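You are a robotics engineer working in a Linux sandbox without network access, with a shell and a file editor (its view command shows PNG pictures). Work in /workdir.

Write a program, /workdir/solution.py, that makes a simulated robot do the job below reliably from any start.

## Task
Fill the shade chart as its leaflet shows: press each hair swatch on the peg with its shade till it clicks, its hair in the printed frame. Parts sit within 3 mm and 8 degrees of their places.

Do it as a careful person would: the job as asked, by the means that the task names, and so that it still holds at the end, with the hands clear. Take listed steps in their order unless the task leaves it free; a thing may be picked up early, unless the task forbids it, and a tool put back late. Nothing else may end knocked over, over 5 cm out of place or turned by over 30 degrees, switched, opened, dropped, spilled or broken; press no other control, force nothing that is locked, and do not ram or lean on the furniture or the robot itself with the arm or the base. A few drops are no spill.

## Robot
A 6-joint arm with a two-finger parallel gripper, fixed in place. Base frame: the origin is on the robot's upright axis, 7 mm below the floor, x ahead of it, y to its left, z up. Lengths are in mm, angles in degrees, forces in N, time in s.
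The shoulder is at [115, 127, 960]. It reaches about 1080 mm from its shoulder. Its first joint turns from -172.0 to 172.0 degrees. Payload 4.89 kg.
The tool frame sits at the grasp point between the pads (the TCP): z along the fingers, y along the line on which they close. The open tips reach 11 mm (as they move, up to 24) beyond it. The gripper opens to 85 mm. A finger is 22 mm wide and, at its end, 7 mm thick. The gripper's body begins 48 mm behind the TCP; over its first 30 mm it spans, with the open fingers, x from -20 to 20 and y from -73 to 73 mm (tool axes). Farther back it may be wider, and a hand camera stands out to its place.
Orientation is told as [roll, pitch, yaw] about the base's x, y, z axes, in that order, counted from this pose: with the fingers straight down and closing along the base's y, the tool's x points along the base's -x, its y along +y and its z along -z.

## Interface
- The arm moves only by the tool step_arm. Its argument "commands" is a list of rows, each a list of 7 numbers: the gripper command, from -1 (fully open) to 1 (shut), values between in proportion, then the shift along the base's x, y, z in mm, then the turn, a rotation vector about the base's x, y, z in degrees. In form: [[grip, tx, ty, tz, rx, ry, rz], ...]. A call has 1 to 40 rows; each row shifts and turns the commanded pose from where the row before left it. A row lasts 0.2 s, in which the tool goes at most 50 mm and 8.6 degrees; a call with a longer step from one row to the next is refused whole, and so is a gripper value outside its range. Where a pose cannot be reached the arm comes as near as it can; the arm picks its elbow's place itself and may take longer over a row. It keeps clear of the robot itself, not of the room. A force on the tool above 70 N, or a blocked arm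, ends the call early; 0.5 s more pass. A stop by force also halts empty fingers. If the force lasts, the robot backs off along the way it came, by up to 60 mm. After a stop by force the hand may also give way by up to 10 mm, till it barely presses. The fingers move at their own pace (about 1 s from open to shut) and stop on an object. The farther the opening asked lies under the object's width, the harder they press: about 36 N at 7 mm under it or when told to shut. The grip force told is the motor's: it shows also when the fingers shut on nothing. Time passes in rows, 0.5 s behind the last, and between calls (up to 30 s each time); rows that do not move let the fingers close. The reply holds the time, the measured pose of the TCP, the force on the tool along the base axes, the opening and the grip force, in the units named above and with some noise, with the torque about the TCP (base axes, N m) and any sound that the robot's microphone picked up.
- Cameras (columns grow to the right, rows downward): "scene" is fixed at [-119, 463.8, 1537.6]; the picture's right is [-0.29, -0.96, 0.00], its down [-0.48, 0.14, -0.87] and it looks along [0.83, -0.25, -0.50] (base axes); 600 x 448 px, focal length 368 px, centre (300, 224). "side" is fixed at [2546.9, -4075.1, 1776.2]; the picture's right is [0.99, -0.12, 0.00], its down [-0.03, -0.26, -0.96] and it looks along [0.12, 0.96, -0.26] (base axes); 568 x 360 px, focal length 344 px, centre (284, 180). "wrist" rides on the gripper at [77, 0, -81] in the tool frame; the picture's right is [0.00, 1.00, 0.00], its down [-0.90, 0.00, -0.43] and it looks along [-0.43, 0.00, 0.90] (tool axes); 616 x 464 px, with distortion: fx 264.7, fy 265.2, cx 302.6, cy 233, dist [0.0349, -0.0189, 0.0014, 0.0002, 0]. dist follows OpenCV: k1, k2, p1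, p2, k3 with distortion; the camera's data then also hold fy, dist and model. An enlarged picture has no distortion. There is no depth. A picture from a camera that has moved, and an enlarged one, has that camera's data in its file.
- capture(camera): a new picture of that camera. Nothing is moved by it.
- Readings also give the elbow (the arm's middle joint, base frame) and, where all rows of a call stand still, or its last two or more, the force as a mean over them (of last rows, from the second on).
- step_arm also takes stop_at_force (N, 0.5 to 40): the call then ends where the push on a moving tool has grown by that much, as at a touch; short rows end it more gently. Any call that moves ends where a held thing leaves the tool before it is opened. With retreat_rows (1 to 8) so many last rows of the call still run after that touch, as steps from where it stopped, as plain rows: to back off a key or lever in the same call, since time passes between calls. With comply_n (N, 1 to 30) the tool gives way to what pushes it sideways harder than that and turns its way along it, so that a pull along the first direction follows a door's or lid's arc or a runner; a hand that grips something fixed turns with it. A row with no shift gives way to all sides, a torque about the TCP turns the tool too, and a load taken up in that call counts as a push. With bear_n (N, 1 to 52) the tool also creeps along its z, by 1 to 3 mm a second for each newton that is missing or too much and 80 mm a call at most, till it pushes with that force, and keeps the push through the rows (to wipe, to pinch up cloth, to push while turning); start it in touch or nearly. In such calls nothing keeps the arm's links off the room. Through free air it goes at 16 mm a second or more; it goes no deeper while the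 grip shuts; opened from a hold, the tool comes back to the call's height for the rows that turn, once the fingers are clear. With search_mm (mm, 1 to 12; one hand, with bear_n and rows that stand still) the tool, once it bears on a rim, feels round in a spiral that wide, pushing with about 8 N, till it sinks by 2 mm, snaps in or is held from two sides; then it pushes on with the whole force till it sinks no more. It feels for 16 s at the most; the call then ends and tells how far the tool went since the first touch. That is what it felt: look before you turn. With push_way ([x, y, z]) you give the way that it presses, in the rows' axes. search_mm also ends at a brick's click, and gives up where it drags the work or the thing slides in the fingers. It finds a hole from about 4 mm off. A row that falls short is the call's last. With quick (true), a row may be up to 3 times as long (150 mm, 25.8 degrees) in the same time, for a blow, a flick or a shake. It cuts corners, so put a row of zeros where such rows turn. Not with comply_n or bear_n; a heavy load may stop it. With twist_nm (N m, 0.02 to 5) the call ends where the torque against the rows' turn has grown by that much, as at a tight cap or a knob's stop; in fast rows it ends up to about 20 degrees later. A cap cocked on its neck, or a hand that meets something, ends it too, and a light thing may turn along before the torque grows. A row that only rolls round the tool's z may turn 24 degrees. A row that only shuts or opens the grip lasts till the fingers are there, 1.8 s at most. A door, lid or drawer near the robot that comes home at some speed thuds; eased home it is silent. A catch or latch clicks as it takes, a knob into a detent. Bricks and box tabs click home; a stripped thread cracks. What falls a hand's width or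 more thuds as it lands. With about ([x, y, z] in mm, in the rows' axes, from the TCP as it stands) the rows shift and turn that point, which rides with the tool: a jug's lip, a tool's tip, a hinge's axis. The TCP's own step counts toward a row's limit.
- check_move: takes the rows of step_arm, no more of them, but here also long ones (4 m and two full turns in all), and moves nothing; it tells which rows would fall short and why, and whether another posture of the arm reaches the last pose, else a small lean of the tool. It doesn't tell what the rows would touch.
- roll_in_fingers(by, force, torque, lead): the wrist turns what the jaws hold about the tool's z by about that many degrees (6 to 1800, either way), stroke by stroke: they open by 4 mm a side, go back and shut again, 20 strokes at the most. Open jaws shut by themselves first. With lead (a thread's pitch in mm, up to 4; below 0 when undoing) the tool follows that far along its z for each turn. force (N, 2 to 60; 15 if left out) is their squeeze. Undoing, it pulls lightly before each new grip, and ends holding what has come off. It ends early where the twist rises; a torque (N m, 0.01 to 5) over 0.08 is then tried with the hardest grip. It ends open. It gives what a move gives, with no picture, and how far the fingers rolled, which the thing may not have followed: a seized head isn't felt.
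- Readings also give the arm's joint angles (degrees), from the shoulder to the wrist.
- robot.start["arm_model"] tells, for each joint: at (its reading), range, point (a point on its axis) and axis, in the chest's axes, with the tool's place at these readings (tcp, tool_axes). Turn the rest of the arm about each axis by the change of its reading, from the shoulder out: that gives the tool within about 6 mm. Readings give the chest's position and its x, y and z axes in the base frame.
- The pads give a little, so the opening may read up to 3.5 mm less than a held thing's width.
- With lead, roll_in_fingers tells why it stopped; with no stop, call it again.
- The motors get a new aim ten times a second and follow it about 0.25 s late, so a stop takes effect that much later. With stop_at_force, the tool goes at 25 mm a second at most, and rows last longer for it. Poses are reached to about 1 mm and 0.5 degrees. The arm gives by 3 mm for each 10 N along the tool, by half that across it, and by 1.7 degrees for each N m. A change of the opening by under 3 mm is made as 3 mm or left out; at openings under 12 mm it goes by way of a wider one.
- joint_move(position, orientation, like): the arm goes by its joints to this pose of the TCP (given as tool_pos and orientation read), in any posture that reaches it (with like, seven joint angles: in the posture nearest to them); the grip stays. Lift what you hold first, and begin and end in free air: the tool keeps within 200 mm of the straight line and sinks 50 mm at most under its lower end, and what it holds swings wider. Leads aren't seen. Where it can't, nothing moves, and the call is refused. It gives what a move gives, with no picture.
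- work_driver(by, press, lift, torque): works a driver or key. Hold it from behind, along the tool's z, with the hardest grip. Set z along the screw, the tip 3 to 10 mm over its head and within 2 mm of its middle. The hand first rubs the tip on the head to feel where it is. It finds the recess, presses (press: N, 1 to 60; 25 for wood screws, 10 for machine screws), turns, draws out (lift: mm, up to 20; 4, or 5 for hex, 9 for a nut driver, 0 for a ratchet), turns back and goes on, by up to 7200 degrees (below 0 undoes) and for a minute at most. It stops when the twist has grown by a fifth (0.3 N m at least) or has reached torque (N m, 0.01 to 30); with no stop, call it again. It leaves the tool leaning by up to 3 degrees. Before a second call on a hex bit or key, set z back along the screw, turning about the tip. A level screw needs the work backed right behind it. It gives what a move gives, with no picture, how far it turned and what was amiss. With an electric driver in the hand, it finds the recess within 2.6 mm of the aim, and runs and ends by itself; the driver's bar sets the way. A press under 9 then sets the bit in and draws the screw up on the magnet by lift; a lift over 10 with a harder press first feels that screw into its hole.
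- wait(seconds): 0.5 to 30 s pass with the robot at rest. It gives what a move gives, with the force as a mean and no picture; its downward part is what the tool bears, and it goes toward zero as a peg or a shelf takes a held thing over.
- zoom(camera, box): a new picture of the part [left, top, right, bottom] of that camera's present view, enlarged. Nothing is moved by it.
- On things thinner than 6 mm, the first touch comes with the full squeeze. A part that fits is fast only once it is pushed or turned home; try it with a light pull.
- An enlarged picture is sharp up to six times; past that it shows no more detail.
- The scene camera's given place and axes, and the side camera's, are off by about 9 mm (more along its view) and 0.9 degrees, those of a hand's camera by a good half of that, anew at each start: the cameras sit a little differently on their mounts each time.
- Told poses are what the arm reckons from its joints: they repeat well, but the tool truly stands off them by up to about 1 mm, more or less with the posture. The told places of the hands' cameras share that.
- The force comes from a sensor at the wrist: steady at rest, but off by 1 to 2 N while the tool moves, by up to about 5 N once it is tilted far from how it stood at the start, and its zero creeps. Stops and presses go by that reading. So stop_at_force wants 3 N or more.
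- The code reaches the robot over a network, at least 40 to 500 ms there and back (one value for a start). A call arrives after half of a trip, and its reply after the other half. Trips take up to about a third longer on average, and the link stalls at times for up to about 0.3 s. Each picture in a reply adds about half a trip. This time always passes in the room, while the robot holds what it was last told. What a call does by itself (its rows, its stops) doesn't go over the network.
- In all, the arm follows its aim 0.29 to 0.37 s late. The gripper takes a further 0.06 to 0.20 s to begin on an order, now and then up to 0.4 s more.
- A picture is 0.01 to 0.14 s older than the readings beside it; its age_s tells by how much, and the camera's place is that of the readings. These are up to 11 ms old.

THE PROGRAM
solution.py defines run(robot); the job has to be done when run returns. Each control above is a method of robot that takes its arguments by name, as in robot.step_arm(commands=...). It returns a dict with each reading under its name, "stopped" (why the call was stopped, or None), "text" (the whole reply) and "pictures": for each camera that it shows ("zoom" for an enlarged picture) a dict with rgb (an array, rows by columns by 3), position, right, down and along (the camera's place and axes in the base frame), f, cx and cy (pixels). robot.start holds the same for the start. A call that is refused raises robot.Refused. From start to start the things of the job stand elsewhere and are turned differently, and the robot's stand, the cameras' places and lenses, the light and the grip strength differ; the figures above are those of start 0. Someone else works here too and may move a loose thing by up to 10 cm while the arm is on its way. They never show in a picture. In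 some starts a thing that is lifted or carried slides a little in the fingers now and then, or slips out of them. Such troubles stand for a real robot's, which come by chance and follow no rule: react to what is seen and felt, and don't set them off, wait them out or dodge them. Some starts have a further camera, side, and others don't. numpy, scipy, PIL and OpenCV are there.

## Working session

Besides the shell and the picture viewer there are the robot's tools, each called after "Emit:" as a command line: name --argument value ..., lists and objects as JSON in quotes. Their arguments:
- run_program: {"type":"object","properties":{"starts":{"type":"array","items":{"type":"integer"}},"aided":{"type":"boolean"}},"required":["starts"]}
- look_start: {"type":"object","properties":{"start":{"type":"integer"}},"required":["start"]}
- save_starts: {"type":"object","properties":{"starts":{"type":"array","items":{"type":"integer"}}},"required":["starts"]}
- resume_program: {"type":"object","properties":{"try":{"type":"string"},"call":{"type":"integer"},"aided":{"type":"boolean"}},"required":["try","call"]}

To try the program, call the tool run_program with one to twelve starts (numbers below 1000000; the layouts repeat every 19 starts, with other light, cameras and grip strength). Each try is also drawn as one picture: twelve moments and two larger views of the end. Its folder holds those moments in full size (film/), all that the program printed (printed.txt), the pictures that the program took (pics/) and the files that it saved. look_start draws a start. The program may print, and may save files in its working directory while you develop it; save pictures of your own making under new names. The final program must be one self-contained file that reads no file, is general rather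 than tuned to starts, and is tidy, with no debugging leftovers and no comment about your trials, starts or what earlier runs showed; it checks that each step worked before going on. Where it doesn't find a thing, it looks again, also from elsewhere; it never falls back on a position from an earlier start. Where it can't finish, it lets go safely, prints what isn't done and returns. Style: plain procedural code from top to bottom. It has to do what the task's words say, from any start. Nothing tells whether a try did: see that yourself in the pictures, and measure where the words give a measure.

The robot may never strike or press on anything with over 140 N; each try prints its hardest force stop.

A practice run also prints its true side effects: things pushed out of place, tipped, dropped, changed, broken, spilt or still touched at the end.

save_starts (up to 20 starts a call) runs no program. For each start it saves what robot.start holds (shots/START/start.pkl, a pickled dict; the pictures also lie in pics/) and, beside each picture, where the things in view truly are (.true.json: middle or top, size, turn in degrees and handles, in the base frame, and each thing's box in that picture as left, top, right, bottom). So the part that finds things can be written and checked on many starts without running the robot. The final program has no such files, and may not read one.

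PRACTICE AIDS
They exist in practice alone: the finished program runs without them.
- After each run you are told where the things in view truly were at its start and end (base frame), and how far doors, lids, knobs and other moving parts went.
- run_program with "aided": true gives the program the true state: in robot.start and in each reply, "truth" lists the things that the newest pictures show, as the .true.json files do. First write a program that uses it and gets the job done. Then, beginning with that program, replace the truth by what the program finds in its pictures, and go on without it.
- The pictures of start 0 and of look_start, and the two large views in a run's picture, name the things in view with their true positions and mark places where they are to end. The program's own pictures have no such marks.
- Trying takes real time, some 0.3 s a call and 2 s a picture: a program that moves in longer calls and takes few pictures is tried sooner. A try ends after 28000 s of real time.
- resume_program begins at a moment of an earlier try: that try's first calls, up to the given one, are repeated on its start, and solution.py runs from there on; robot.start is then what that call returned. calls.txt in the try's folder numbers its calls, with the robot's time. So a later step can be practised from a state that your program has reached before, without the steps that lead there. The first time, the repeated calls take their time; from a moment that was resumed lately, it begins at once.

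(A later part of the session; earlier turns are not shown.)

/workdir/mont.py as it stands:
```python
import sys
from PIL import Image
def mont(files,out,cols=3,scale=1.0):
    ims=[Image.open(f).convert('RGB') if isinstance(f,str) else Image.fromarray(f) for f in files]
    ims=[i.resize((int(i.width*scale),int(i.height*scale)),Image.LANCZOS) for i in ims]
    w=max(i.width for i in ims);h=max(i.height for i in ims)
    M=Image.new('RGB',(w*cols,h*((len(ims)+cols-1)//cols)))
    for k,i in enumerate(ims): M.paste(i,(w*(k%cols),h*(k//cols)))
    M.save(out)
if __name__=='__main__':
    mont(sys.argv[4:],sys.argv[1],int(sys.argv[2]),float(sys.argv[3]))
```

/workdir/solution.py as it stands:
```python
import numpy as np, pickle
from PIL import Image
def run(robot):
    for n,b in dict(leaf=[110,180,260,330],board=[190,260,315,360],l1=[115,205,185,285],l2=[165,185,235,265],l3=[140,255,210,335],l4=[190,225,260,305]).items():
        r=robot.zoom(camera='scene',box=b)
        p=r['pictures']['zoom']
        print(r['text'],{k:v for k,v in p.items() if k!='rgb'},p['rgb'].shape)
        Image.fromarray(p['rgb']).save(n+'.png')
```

View /workdir/pics/a.png

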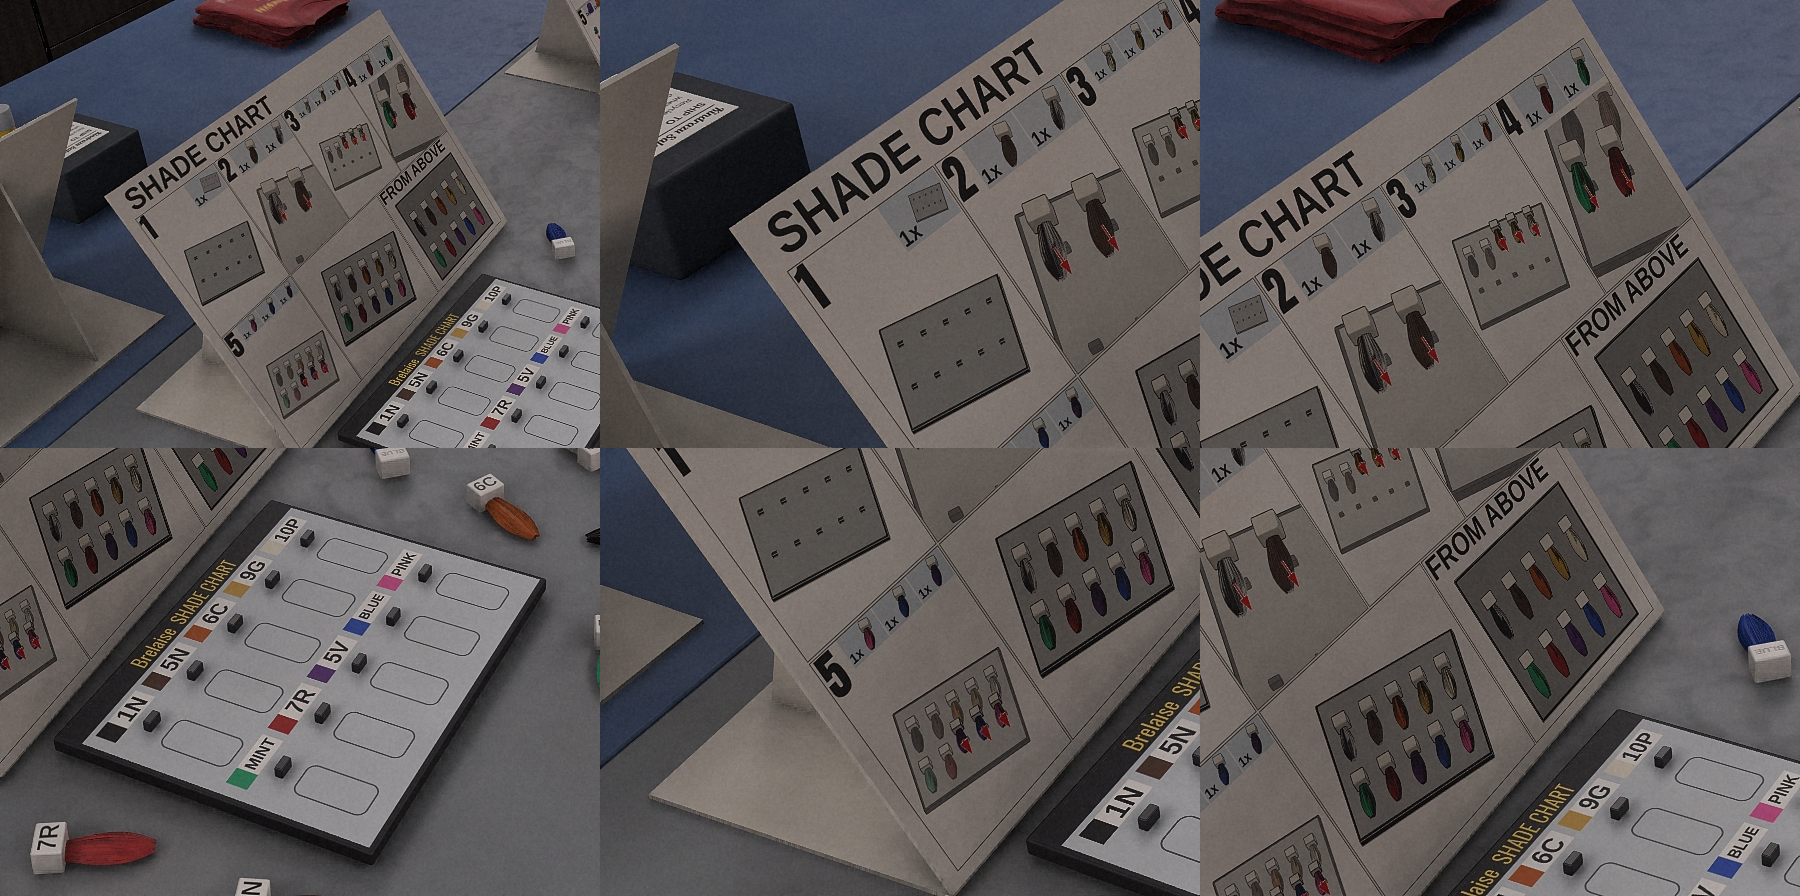

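```bash
cd /workdir; cat > base.py <<'E'
import numpy as np, pickle, cv2
from PIL import Image
from scipy.spatial.transform import Rotation as Rot
R0=np.diag([-1.,1,-1])
def rot_of(o): return Rot.from_euler('xyz',o,degrees=True).as_matrix()@R0
def wrap(a): return (a+180)%360-180
def go(robot,st,pos,yaw,tilt=0,grip=-1,step=45,**kw):
    p0=np.array(st['tool_pos']);o=st['orientation']
    j=st['joint angles']
    az=np.degrees(np.arctan2(pos[1],pos[0]-60))-np.degrees(np.arcsin(min(1,134/np.hypot(pos[0]-60,pos[1]))))
    y0=j[0]-j[6]; y0=y0+wrap(o[2]-y0)
    y1=az+wrap(yaw-az)
    n=int(max(np.linalg.norm(pos-p0)/step,np.hypot(y1-y0,tilt-o[1])/8,1))+1
    Rs=[Rot.from_euler('xyz',[o[0]*(1-t),o[1]+(tilt-o[1])*t,y0+(y1-y0)*t],degrees=True) for t in np.linspace(0,1,n+1)]
    rows=[[grip,*((pos-p0)/n),*(Rs[i+1]*Rs[i].inv()).as_rotvec(degrees=True)] for i in range(n)]
    rows=[[float(x) for x in r] for r in rows]
    for i in range(0,n,40): st=robot.step_arm(commands=rows[i:i+40],**kw)
    return st
E
cat base.py > solution.py; cat >> solution.py <<'E'
def run(robot):
    st=robot.start
    T=st['truth']; T=T['things'] if isinstance(T,dict) else T
    b=[t for t in T if t['name'].startswith('shade')][0]
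    c=np.array(b['centre']); yaw=b['yaw']+90
    az=np.degrees(np.arctan2(c[1],c[0]))
    while abs(wrap(yaw-az))>50: yaw-=90
    d=np.array([np.cos(np.radians(yaw)),np.sin(np.radians(yaw)),0])
    log=[]
    p=c-d*60; p[2]=1080
    st=go(robot,st,p,yaw); log.append(st)
    p[2]=940
    st=go(robot,st,p,yaw); log.append(st)
    st2=robot.capture(camera='wrist'); log.append(st2)
    z=robot.zoom(camera='wrist',box=[150,100,458,332]); log.append(z)
    Image.fromarray(z['pictures']['zoom']['rgb']).save('board.png')
    p=c-d*50; p[2]=960
    st=go(robot,st,p,yaw,tilt=-25); log.append(st)
    z=robot.zoom(camera='wrist',box=[150,60,458,292]); log.append(z)
    Image.fromarray(z['pictures']['zoom']['rgb']).save('leaf.png')
    pickle.dump(log,open('log.pkl','wb'))
E
```

```text
(no output)
```

Emit:
run_program --starts '[3]' --aided true

```text
start 3: the program ran to its end; ended at 8 s after 6 calls; force stops 0; side effects: none; picture: runs/003_start3/film.png
truly, at the start (base frame, mm): shade chart board middle [242.0, 680.0, 751.0], turned 7.0 degrees; hair swatch middle [535.0, 815.0, 748.0], turned 153.0 degrees; hair swatch middle [438.0, 770.0, 748.0], turned -148.0 degrees; hair swatch middle [79.0, 493.0, 748.0], turned 156.0 degrees; hair swatch middle [459.0, 631.0, 748.0], turned 124.0 degrees; hair swatch middle [557.0, 612.0, 748.0], turned 108.0 degrees; hair swatch middle [19.0, 594.0, 748.0], turned 100.0 degrees; hair swatch middle [380.0, 524.0, 748.0], turned 65.0 degrees; hair swatch middle [216.0, 496.0, 748.0], turned 144.0 degrees
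truly, at the end (base frame, mm): shade chart board middle [242.0, 680.0, 751.0], turned 7.0 degrees; hair swatch middle [535.0, 815.0, 748.0], turned 153.0 degrees; hair swatch middle [-32.0, 739.0, 748.0], turned -63.0 degrees; hair swatch middle [438.0, 770.0, 748.0], turned -148.0 degrees; hair swatch middle [459.0, 631.0, 748.0], turned 124.0 degrees; hair swatch middle [-42.0, 656.0, 748.0], turned 41.0 degrees; hair swatch middle [19.0, 594.0, 748.0], turned 100.0 degrees; shade chart leaflet middle [218.0, 935.0, 872.0], turned 6.0 degrees
```

```bash
cd /workdir/runs/003_start3; ls pics; cat calls.txt | cut -c1-200; python3 -c "
import pickle
L=pickle.load(open('log.pkl','rb'))
for r in L[1:5]:
    print(r['text'][:900]); print([k for k in r]); print({k:{a:b for a,b in v.items() if a!='rgb'} for k,v in r['pictures'].items()}); print()
print([t for t in L[4]['truth'] if 'leaf' in t['name']])
"; python3 ../../mont.py ../../pics/a.png 3 1 pics/001_wrist.png pics/002_wrist.png board.png pics/005_wrist.png leaf.png
```

```text
000_scene.json
000_scene.png
000_side.json
000_side.png
000_wrist.json
000_wrist.png
004_wrist.json
004_wrist.png
005_zoom.json
005_zoom.png
007_zoom.json
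007_zoom.png
1 3.4 s step_arm
2 5.1 s step_arm
3 5.3 s capture
4 5.7 s zoom
5 7.7 s step_arm
6 7.9 s zoom
time_s: 5.1
tool_pos: [249.4, 620.5, 940.2]
orientation: [0.2, -0.3, 96.9]
contact_force: [0.0, 0.2, 0.2]
wrist_torque: [-0.03, -0.02, 0.02]
width: 85.1
gripper_force: 0.0
joint angles: [61.0, 24.7, 0.0, 90.0, 114.9, 89.6, -36.0]
elbow: [139.9, 159.0, 1346.0]
joints allow a turn about the tool's z of: [210.0, -140.0]
chest position: [0.0, 0.1, 960.0]
chest axes: [[1.0, 0.0, 0.0], [0.0, 1.0, 0.0], [0.0, 0.0, 1.0]]
['stopped', 'text', 'time_s', 'tool_pos', 'orientation', 'contact_force', 'wrist_torque', 'width', 'gripper_force', 'joint angles', 'elbow', "joints allow a turn about the tool's z of", 'chest position', 'chest axes', 'truth', 'pictures']
{}

taken
['stopped', 'text', 'taken', 'truth', 'pictures']
{'wrist': {'position': array([ 258. ,  545.1, 1020.6]), 'right': array([-0.9927, -0.1206,  0.0034]), 'down': array([-0.107 ,  0.8934,  0.4362]), 'along': array([-0.0556,  0.4327, -0.8998]), 'f': 264.7, 'cx': 302.6, 'cy': 233.0, 'fy': 265.2, 'dist': array([ 0.0349, -0.0189,  0.0014,  0.0002,  0.    ]), 'model': 'radial', 'age_s': 0.025}}

2.01 times; it has an f, cx and cy of its own
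['stopped', 'text', '2.01 times; it has an f, cx and cy of its own', 'truth', 'pictures']
{'zoom': {'position': array([ 258. ,  545.1, 1020.7]), 'right': array([-0.9927, -0.1206,  0.0032]), 'down': array([-0.1071,  0.8933,  0.4364]), 'along': array([-0.0554,  0.4328, -0.8998]), 'f': 531.1, 'cx': 305.3, 'cy': 264.7, 'age_s': 0.03}}

time_s: 7.7
tool_pos: [248.2, 630.0, 959.8]
orientation: [-0.2, -25.0, 97.0]
contact_force: [0.5, -1.1, 0.6]
wrist_torque: [0.1, 0.03, 0.05]
width: 85.1
gripper_force: 0.1
joint angles: [55.5, 17.7, 0.0, 106.3, 143.3, 73.9, -38.6]
elbow: [126.9, 109.8, 1365.1]
joints allow a turn about the tool's z of: [210.0, -130.0]
chest position: [0.0, 0.1, 960.0]
chest axes: [[1.0, 0.0, 0.0], [0.0, 1.0, 0.0], [0.0, 0.0, 1.0]]
['stopped', 'text', 'time_s', 'tool_pos', 'orientation', 'contact_force', 'wrist_torque', 'width', 'gripper_force', 'joint angles', 'elbow', "joints allow a turn about the tool's z of", 'chest position', 'chest axes', 'truth', 'pictures']
{}

[{'name': 'shade chart leaflet', 'centre': [218.0, 935.0, 872.0], 'size': [420.0, 193.0, 265.0], 'yaw': 6.0, 'tilt': 0, 'foot_top_z': [740.0, 1005.0]}]Traceback (most recent call last):
  File "/workdir/runs/003_start3/../../mont.py", line 11, in <module>
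    mont(sys.argv[4:],sys.argv[1],int(sys.argv[2]),float(sys.argv[3]))
    ~~~~^^^^^^^^^^^^^^^^^^^^^^^^^^^^^^^^^^^^^^^^^^^^^^^^^^^^^^^^^^^^^^
  File "/workdir/runs/003_start3/../../mont.py", line 4, in mont
    ims=[Image.open(f).convert('RGB') if isinstance(f,str) else Image.fromarray(f) for f in files]
         ~~~~~~~~~~^^^
    fp = builtins.open(filename, "rb")
FileNotFoundError: [Errno 2] No such file or directory: 'pics/001_wrist.png'
```

View /workdir/pics/a.png

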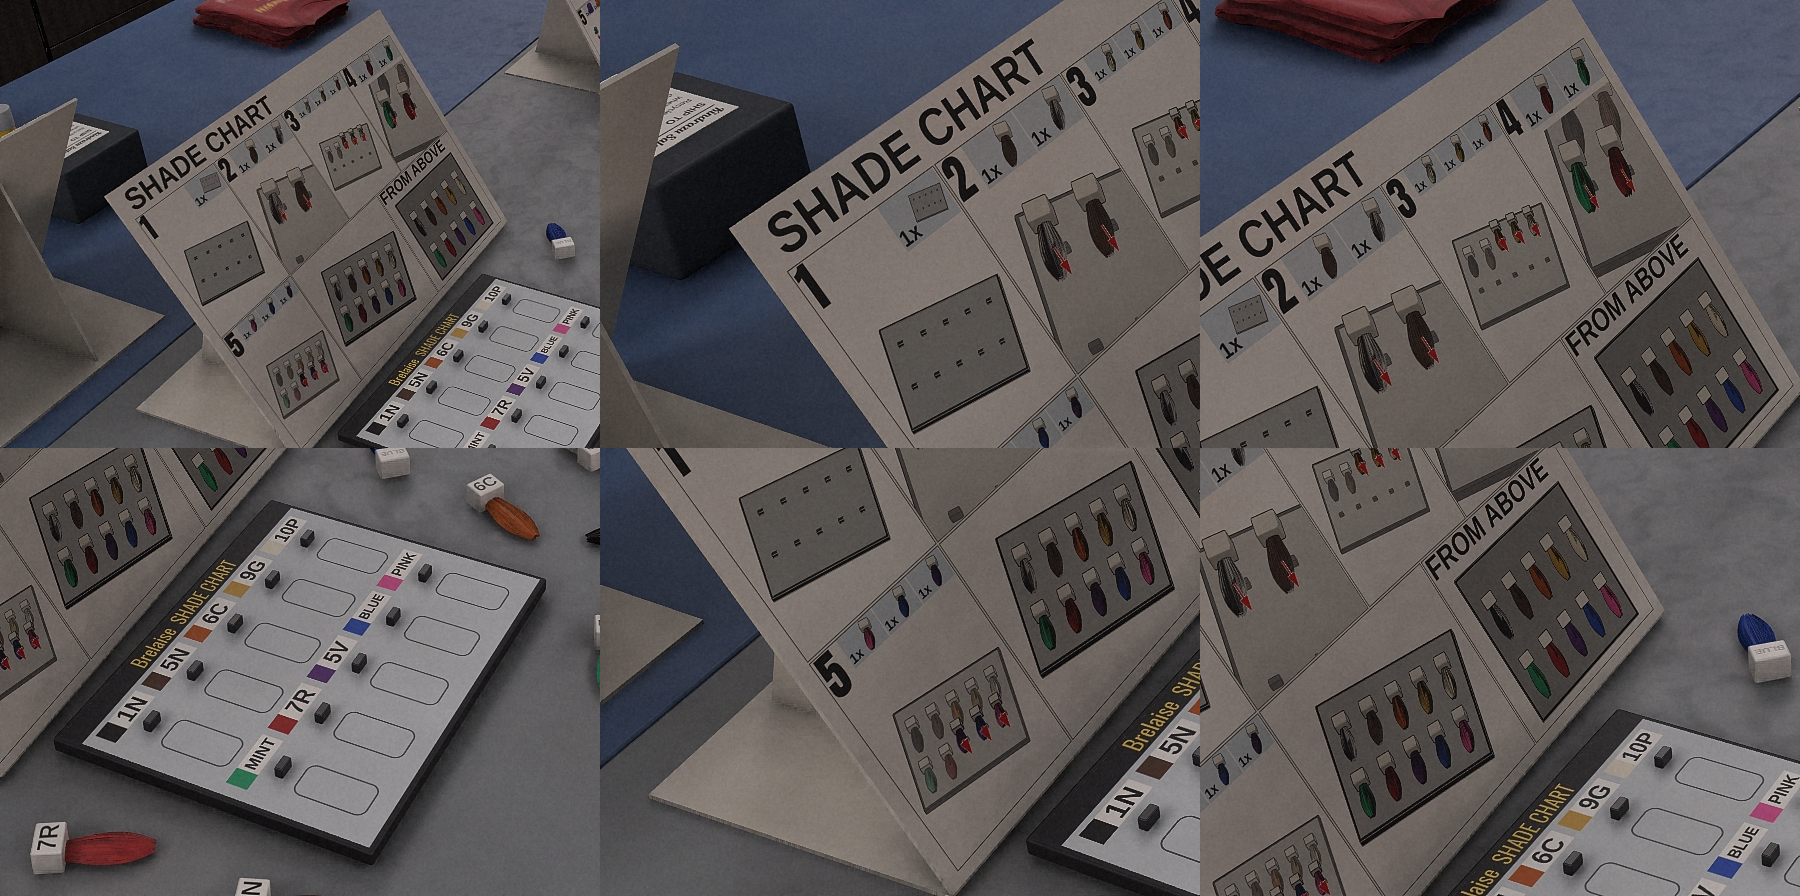

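```bash
cd /workdir; cat base.py > solution.py; cat >> solution.py <<'E'
def run(robot):
    st=robot.start
    T=st['truth']
    b=[t for t in T if t['name'].startswith('shade chart b')][0]
    c=np.array(b['centre']); yaw=b['yaw']+90
    if b['yaw']>60: yaw-=90
    d=np.array([np.cos(np.radians(yaw)),np.sin(np.radians(yaw)),0])
    log=[]
    def cap(n):
        r=robot.capture(camera='wrist'); log.append((st,r)); Image.fromarray(r['pictures']['wrist']['rgb']).save(n+'.png')
    def zoom(n,box):
        r=robot.zoom(camera='wrist',box=box); log.append((st,r)); Image.fromarray(r['pictures']['zoom']['rgb']).save(n+'.png')
    p=c-d*60; p[2]=1150
    st=go(robot,st,p,yaw); cap('high')
    p=c-d*20;p[2]=920
    st=go(robot,st,p,yaw); cap('low')
    zoom('board',[120,20,490,298])
    p=c-d*30; p[2]=940
    st=go(robot,st,p,yaw,tilt=-35); cap('tilt')
    zoom('leaf',[90,40,520,363])
    pickle.dump(log,open('log.pkl','wb'))
E
```

```text
(no output)
```

Emit:
run_program --starts '[1,2,3,4,5,6,7,11,13]' --aided true

```text
start 1: the program ran to its end; ended at 11 s after 8 calls; force stops 0; side effects: none; picture: runs/004_start1/film.png
truly, at the start (base frame, mm): shade chart board middle [434.0, 782.0, 755.0], turned -3.0 degrees; hair swatch middle [707.0, 696.0, 752.0], turned 61.0 degrees; hair swatch middle [163.0, 886.0, 752.0], turned -45.0 degrees; hair swatch middle [557.0, 604.0, 752.0], turned 45.0 degrees; hair swatch middle [231.0, 661.0, 752.0], turned -129.0 degrees; hair swatch middle [347.0, 634.0, 752.0], turned 76.0 degrees; hair swatch middle [479.0, 579.0, 752.0], turned 172.0 degrees; hair swatch middle [152.0, 787.0, 752.0], turned 123.0 degrees; hair swatch middle [153.0, 630.0, 752.0], turned -29.0 degrees; hair swatch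 middle [689.0, 595.0, 752.0], turned 133.0 degrees; hair swatch middle [293.0, 574.0, 752.0], turned 59.0 degrees
truly, at the end (base frame, mm): shade chart board middle [434.0, 782.0, 755.0], turned -3.0 degrees; hair swatch middle [163.0, 886.0, 752.0], turned -45.0 degrees; hair swatch middle [557.0, 604.0, 752.0], turned 45.0 degrees; hair swatch middle [231.0, 661.0, 752.0], turned -129.0 degrees; hair swatch middle [347.0, 634.0, 752.0], turned 76.0 degrees; hair swatch middle [479.0, 579.0, 752.0], turned 172.0 degrees; hair swatch middle [152.0, 787.0, 752.0], turned 123.0 degrees; hair swatch middle [293.0, 574.0, 752.0], turned 59.0 degrees; shade chart leaflet middle [438.0, 1022.0, 876.0], turned -1.0 degrees

start 2: the program ran to its end; ended at 10 s after 8 calls; force stops 0; side effects: none; picture: runs/004_start2/film.png
truly, at the start (base frame, mm): shade chart board middle [331.0, 675.0, 742.0], turned 2.0 degrees; hair swatch middle [723.0, 647.0, 740.0], turned 179.0 degrees; hair swatch middle [116.0, 807.0, 740.0], turned 27.0 degrees; hair swatch middle [331.0, 491.0, 740.0], turned -72.0 degrees; hair swatch middle [101.0, 520.0, 740.0], turned -128.0 degrees; hair swatch middle [571.0, 649.0, 740.0], turned 85.0 degrees; hair swatch middle [506.0, 500.0, 740.0], turned 56.0 degrees; hair swatch middle [76.0, 673.0, 740.0], turned -95.0 degrees; hair swatch middle [166.0, 606.0, 740.0], turned -4.0 degrees; hair swatch middle [631.0, 567.0, 740.0], turned 68.0 degrees; hair swatch middle [221.0, 478.0, 740.0], turned -19.0 degrees
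truly, at the end (base frame, mm): shade chart board middle [331.0, 675.0, 742.0], turned 2.0 degrees; hair swatch middle [116.0, 807.0, 740.0], turned 27.0 degrees; hair swatch middle [331.0, 491.0, 740.0], turned -72.0 degrees; hair swatch middle [101.0, 520.0, 740.0], turned -128.0 degrees; hair swatch middle [571.0, 649.0, 740.0], turned 85.0 degrees; hair swatch middle [506.0, 500.0, 740.0], turned 56.0 degrees; hair swatch middle [76.0, 673.0, 740.0], turned -95.0 degrees; hair swatch middle [166.0, 606.0, 740.0], turned -4.0 degrees; hair swatch middle [221.0, 478.0, 740.0], turned -19.0 degrees; shade chart leaflet middle [395.0, 930.0, 864.0], turned 3.0 degrees

start 3: the program ran to its end; ended at 10 s after 8 calls; force stops 0; side effects: none; picture: runs/004_start3/film.png
truly, at the start (base frame, mm): shade chart board middle [242.0, 680.0, 751.0], turned 7.0 degrees; hair swatch middle [535.0, 815.0, 748.0], turned 153.0 degrees; hair swatch middle [438.0, 770.0, 748.0], turned -148.0 degrees; hair swatch middle [79.0, 493.0, 748.0], turned 156.0 degrees; hair swatch middle [459.0, 631.0, 748.0], turned 124.0 degrees; hair swatch middle [557.0, 612.0, 748.0], turned 108.0 degrees; hair swatch middle [19.0, 594.0, 748.0], turned 100.0 degrees; hair swatch middle [380.0, 524.0, 748.0], turned 65.0 degrees; hair swatch middle [216.0, 496.0, 748.0], turned 144.0 degrees
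truly, at the end (base frame, mm): shade chart board middle [242.0, 680.0, 751.0], turned 7.0 degrees; hair swatch middle [535.0, 815.0, 748.0], turned 153.0 degrees; hair swatch middle [-32.0, 739.0, 748.0], turned -63.0 degrees; hair swatch middle [438.0, 770.0, 748.0], turned -148.0 degrees; hair swatch middle [459.0, 631.0, 748.0], turned 124.0 degrees; hair swatch middle [-42.0, 656.0, 748.0], turned 41.0 degrees; hair swatch middle [19.0, 594.0, 748.0], turned 100.0 degrees; shade chart leaflet middle [218.0, 935.0, 872.0], turned 6.0 degrees

start 4: the program ran to its end; ended at 11 s after 8 calls; force stops 0; side effects: none; picture: runs/004_start4/film.png
truly, at the start (base frame, mm): shade chart board middle [272.0, 767.0, 751.0], turned -5.0 degrees; hair swatch middle [557.0, 749.0, 748.0], turned -87.0 degrees; hair swatch middle [39.0, 608.0, 748.0], turned -95.0 degrees; hair swatch middle [562.0, 817.0, 748.0], turned -131.0 degrees; hair swatch middle [63.0, 756.0, 748.0], turned -101.0 degrees; hair swatch middle [599.0, 605.0, 748.0], turned -178.0 degrees; hair swatch middle [375.0, 569.0, 748.0], turned -138.0 degrees; hair swatch middle [-30.0, 770.0, 748.0], turned -5.0 degrees; hair swatch middle [-23.0, 962.0, 748.0], turned -173.0 degrees; hair swatch middle [465.0, 807.0, 748.0], turned 147.0 degrees; hair swatch middle [265.0, 590.0, 748.0], turned 118.0 degrees
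truly, at the end (base frame, mm): shade chart board middle [272.0, 767.0, 751.0], turned -5.0 degrees; hair swatch middle [557.0, 749.0, 748.0], turned -87.0 degrees; hair swatch middle [39.0, 608.0, 748.0], turned -95.0 degrees; hair swatch middle [562.0, 817.0, 748.0], turned -131.0 degrees; hair swatch middle [63.0, 756.0, 748.0], turned -101.0 degrees; hair swatch middle [375.0, 569.0, 748.0], turned -138.0 degrees; hair swatch middle [-30.0, 770.0, 748.0], turned -5.0 degrees; hair swatch middle [-23.0, 962.0, 748.0], turned -173.0 degrees; hair swatch middle [465.0, 807.0, 748.0], turned 147.0 degrees; hair swatch middle [265.0, 590.0, 748.0], turned 118.0 degrees; shade chart leaflet middle [256.0, 1016.0, 872.0], turned 2.0 degrees

start 5: the program ran to its end; ended at 10 s after 8 calls; force stops 0; side effects: none; picture: runs/004_start5/film.png
truly, at the start (base frame, mm): shade chart board middle [635.0, 361.0, 751.0], turned -42.0 degrees; hair swatch middle [674.0, 133.0, 749.0], turned -53.0 degrees; hair swatch middle [452.0, 539.0, 749.0], turned 136.0 degrees; hair swatch middle [756.0, 65.0, 749.0], turned -162.0 degrees; hair swatch middle [596.0, 161.0, 749.0], turned -20.0 degrees; hair swatch middle [919.0, 235.0, 749.0], turned 152.0 degrees; hair swatch middle [741.0, 187.0, 749.0], turned -159.0 degrees; hair swatch middle [392.0, 318.0, 749.0], turned 48.0 degrees; hair swatch middle [402.0, 443.0, 749.0], turned -100.0 degrees; hair swatch middle [518.0, 218.0, 749.0], turned -6.0 degrees; hair swatch middle [546.0, 578.0, 749.0], turned -95.0 degrees
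truly, at the end (base frame, mm): shade chart board middle [635.0, 361.0, 751.0], turned -42.0 degrees; hair swatch middle [674.0, 133.0, 749.0], turned -53.0 degrees; hair swatch middle [452.0, 539.0, 749.0], turned 136.0 degrees; hair swatch middle [756.0, 65.0, 749.0], turned -162.0 degrees; hair swatch middle [596.0, 161.0, 749.0], turned -20.0 degrees; hair swatch middle [919.0, 235.0, 749.0], turned 152.0 degrees; hair swatch middle [741.0, 187.0, 749.0], turned -159.0 degrees; hair swatch middle [392.0, 318.0, 749.0], turned 48.0 degrees; hair swatch middle [402.0, 443.0, 749.0], turned -100.0 degrees; hair swatch middle [518.0, 218.0, 749.0], turned -6.0 degrees; hair swatch middle [546.0, 578.0, 749.0], turned -95.0 degrees; shade chart leaflet middle [809.0, 537.0, 873.0], turned -43.0 degrees

start 6: the program ran to its end; ended at 10 s after 8 calls; force stops 0; side effects: none; picture: runs/004_start6/film.png
truly, at the start (base frame, mm): shade chart board middle [287.0, 769.0, 745.0], turned 8.0 degrees; hair swatch middle [492.0, 744.0, 743.0], turned -179.0 degrees; hair swatch middle [15.0, 986.0, 743.0], turned -171.0 degrees; hair swatch middle [564.0, 850.0, 743.0], turned 173.0 degrees; hair swatch middle [72.0, 853.0, 743.0], turned 121.0 degrees; hair swatch middle [247.0, 573.0, 743.0], turned -12.0 degrees; hair swatch middle [405.0, 561.0, 743.0], turned -111.0 degrees; hair swatch middle [18.0, 604.0, 743.0], turned 164.0 degrees; hair swatch middle [103.0, 764.0, 743.0], turned -2.0 degrees; hair swatch middle [510.0, 620.0, 743.0], turned 167.0 degrees; hair swatch middle [42.0, 709.0, 743.0], turned 14.0 degrees
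truly, at the end (base frame, mm): shade chart board middle [287.0, 769.0, 745.0], turned 8.0 degrees; hair swatch middle [492.0, 744.0, 743.0], turned -179.0 degrees; hair swatch middle [15.0, 986.0, 743.0], turned -171.0 degrees; hair swatch middle [564.0, 850.0, 743.0], turned 173.0 degrees; hair swatch middle [72.0, 853.0, 743.0], turned 121.0 degrees; hair swatch middle [247.0, 573.0, 743.0], turned -12.0 degrees; hair swatch middle [405.0, 561.0, 743.0], turned -111.0 degrees; hair swatch middle [18.0, 604.0, 743.0], turned 164.0 degrees; hair swatch middle [103.0, 764.0, 743.0], turned -2.0 degrees; hair swatch middle [510.0, 620.0, 743.0], turned 167.0 degrees; hair swatch middle [42.0, 709.0, 743.0], turned 14.0 degrees; shade chart leaflet middle [313.0, 1019.0, 867.0], turned -2.0 degrees

start 7: the program ran to its end; ended at 8 s after 8 calls; force stops 0; side effects: none; picture: runs/004_start7/film.png
truly, at the start (base frame, mm): shade chart board middle [623.0, 299.0, 758.0], turned -45.0 degrees; hair swatch middle [835.0, 205.0, 756.0], turned 51.0 degrees; hair swatch middle [496.0, 436.0, 756.0], turned -60.0 degrees; hair swatch middle [578.0, 61.0, 756.0], turned -119.0 degrees; hair swatch middle [384.0, 290.0, 756.0], turned -59.0 degrees; hair swatch middle [928.0, 167.0, 756.0], turned -1.0 degrees; hair swatch middle [809.0, 87.0, 756.0], turned 155.0 degrees; hair swatch middle [564.0, 599.0, 756.0], turned 67.0 degrees; hair swatch middle [428.0, 379.0, 756.0], turned -16.0 degrees; hair swatch middle [668.0, 82.0, 756.0], turned 90.0 degrees; hair swatch middle [456.0, 500.0, 756.0], turned -174.0 degrees
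truly, at the end (base frame, mm): shade chart board middle [623.0, 299.0, 758.0], turned -45.0 degrees; hair swatch middle [835.0, 205.0, 756.0], turned 51.0 degrees; hair swatch middle [496.0, 436.0, 756.0], turned -60.0 degrees; hair swatch middle [578.0, 61.0, 756.0], turned -119.0 degrees; hair swatch middle [384.0, 290.0, 756.0], turned -59.0 degrees; hair swatch middle [928.0, 167.0, 756.0], turned -1.0 degrees; hair swatch middle [809.0, 87.0, 756.0], turned 155.0 degrees; hair swatch middle [564.0, 599.0, 756.0], turned 67.0 degrees; hair swatch middle [428.0, 379.0, 756.0], turned -16.0 degrees; hair swatch middle [668.0, 82.0, 756.0], turned 90.0 degrees; hair swatch middle [456.0, 500.0, 756.0], turned -174.0 degrees; shade chart leaflet middle [825.0, 441.0, 880.0], turned -46.0 degrees

start 11: the program ran to its end; ended at 8 s after 8 calls; force stops 0; side effects: none; picture: runs/004_start11/film.png
truly, at the start (base frame, mm): shade chart board middle [246.0, 675.0, 761.0], turned 96.0 degrees; hair swatch middle [440.0, 737.0, 758.0], turned -17.0 degrees; hair swatch middle [-17.0, 754.0, 758.0], turned -162.0 degrees; hair swatch middle [583.0, 816.0, 758.0], turned 40.0 degrees; hair swatch middle [76.0, 598.0, 758.0], turned 96.0 degrees; hair swatch middle [445.0, 841.0, 758.0], turned -52.0 degrees; hair swatch middle [567.0, 673.0, 758.0], turned 175.0 degrees; hair swatch middle [-31.0, 629.0, 758.0], turned -161.0 degrees; hair swatch middle [61.0, 762.0, 758.0], turned 31.0 degrees; hair swatch middle [500.0, 763.0, 758.0], turned 15.0 degrees; hair swatch middle [14.0, 524.0, 758.0], turned 16.0 degrees
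truly, at the end (base frame, mm): shade chart board middle [246.0, 675.0, 761.0], turned 96.0 degrees; hair swatch middle [440.0, 737.0, 758.0], turned -17.0 degrees; hair swatch middle [-17.0, 754.0, 758.0], turned -162.0 degrees; hair swatch middle [583.0, 816.0, 758.0], turned 40.0 degrees; hair swatch middle [76.0, 598.0, 758.0], turned 96.0 degrees; hair swatch middle [445.0, 841.0, 758.0], turned -52.0 degrees; hair swatch middle [-31.0, 629.0, 758.0], turned -161.0 degrees; hair swatch middle [61.0, 762.0, 758.0], turned 31.0 degrees; hair swatch middle [500.0, 763.0, 758.0], turned 15.0 degrees; hair swatch middle [14.0, 524.0, 758.0], turned 16.0 degrees; shade chart leaflet middle [212.0, 984.0, 882.0], turned 5.0 degrees

start 13: the program ran to its end; ended at 7 s after 8 calls; force stops 0; side effects: none; picture: runs/004_start13/film.png
truly, at the start (base frame, mm): shade chart board middle [284.0, 585.0, 746.0], turned 92.0 degrees; hair swatch middle [488.0, 718.0, 744.0], turned -170.0 degrees; hair swatch middle [48.0, 556.0, 744.0], turned 140.0 degrees; hair swatch middle [537.0, 650.0, 744.0], turned 88.0 degrees; hair swatch middle [136.0, 589.0, 744.0], turned -2.0 degrees; hair swatch middle [525.0, 551.0, 744.0], turned -56.0 degrees; hair swatch middle [653.0, 575.0, 744.0], turned -114.0 degrees; hair swatch middle [92.0, 778.0, 744.0], turned -132.0 degrees; hair swatch middle [361.0, 759.0, 744.0], turned -105.0 degrees; hair swatch middle [591.0, 882.0, 744.0], turned 165.0 degrees; hair swatch middle [80.0, 662.0, 744.0], turned -110.0 degrees
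truly, at the end (base frame, mm): shade chart board middle [284.0, 585.0, 746.0], turned 92.0 degrees; hair swatch middle [488.0, 718.0, 744.0], turned -170.0 degrees; hair swatch middle [48.0, 556.0, 744.0], turned 140.0 degrees; hair swatch middle [537.0, 650.0, 744.0], turned 88.0 degrees; hair swatch middle [136.0, 589.0, 744.0], turned -2.0 degrees; hair swatch middle [525.0, 551.0, 744.0], turned -56.0 degrees; hair swatch middle [653.0, 575.0, 744.0], turned -114.0 degrees; hair swatch middle [92.0, 778.0, 744.0], turned -132.0 degrees; hair swatch middle [361.0, 759.0, 744.0], turned -105.0 degrees; hair swatch middle [591.0, 882.0, 744.0], turned 165.0 degrees; hair swatch middle [80.0, 662.0, 744.0], turned -110.0 degrees; shade chart leaflet middle [224.0, 928.0, 868.0], turned 0.0 degrees
```

```bash
cd /workdir; python3 mont.py pics/a.png 3 1 $(for s in 1 2 3 4 5 6 7 11 13; do echo runs/004_start$s/board.png; done); python3 mont.py pics/b.png 3 1 $(for s in 1 2 3 4 5 6 7 11 13; do echo runs/004_start$s/leaf.png; done); python3 mont.py pics/c.png 3 1 $(for s in 1 2 5 6 11 13; do echo runs/004_start$s/high.png; done)
```

```text
(no output)
```

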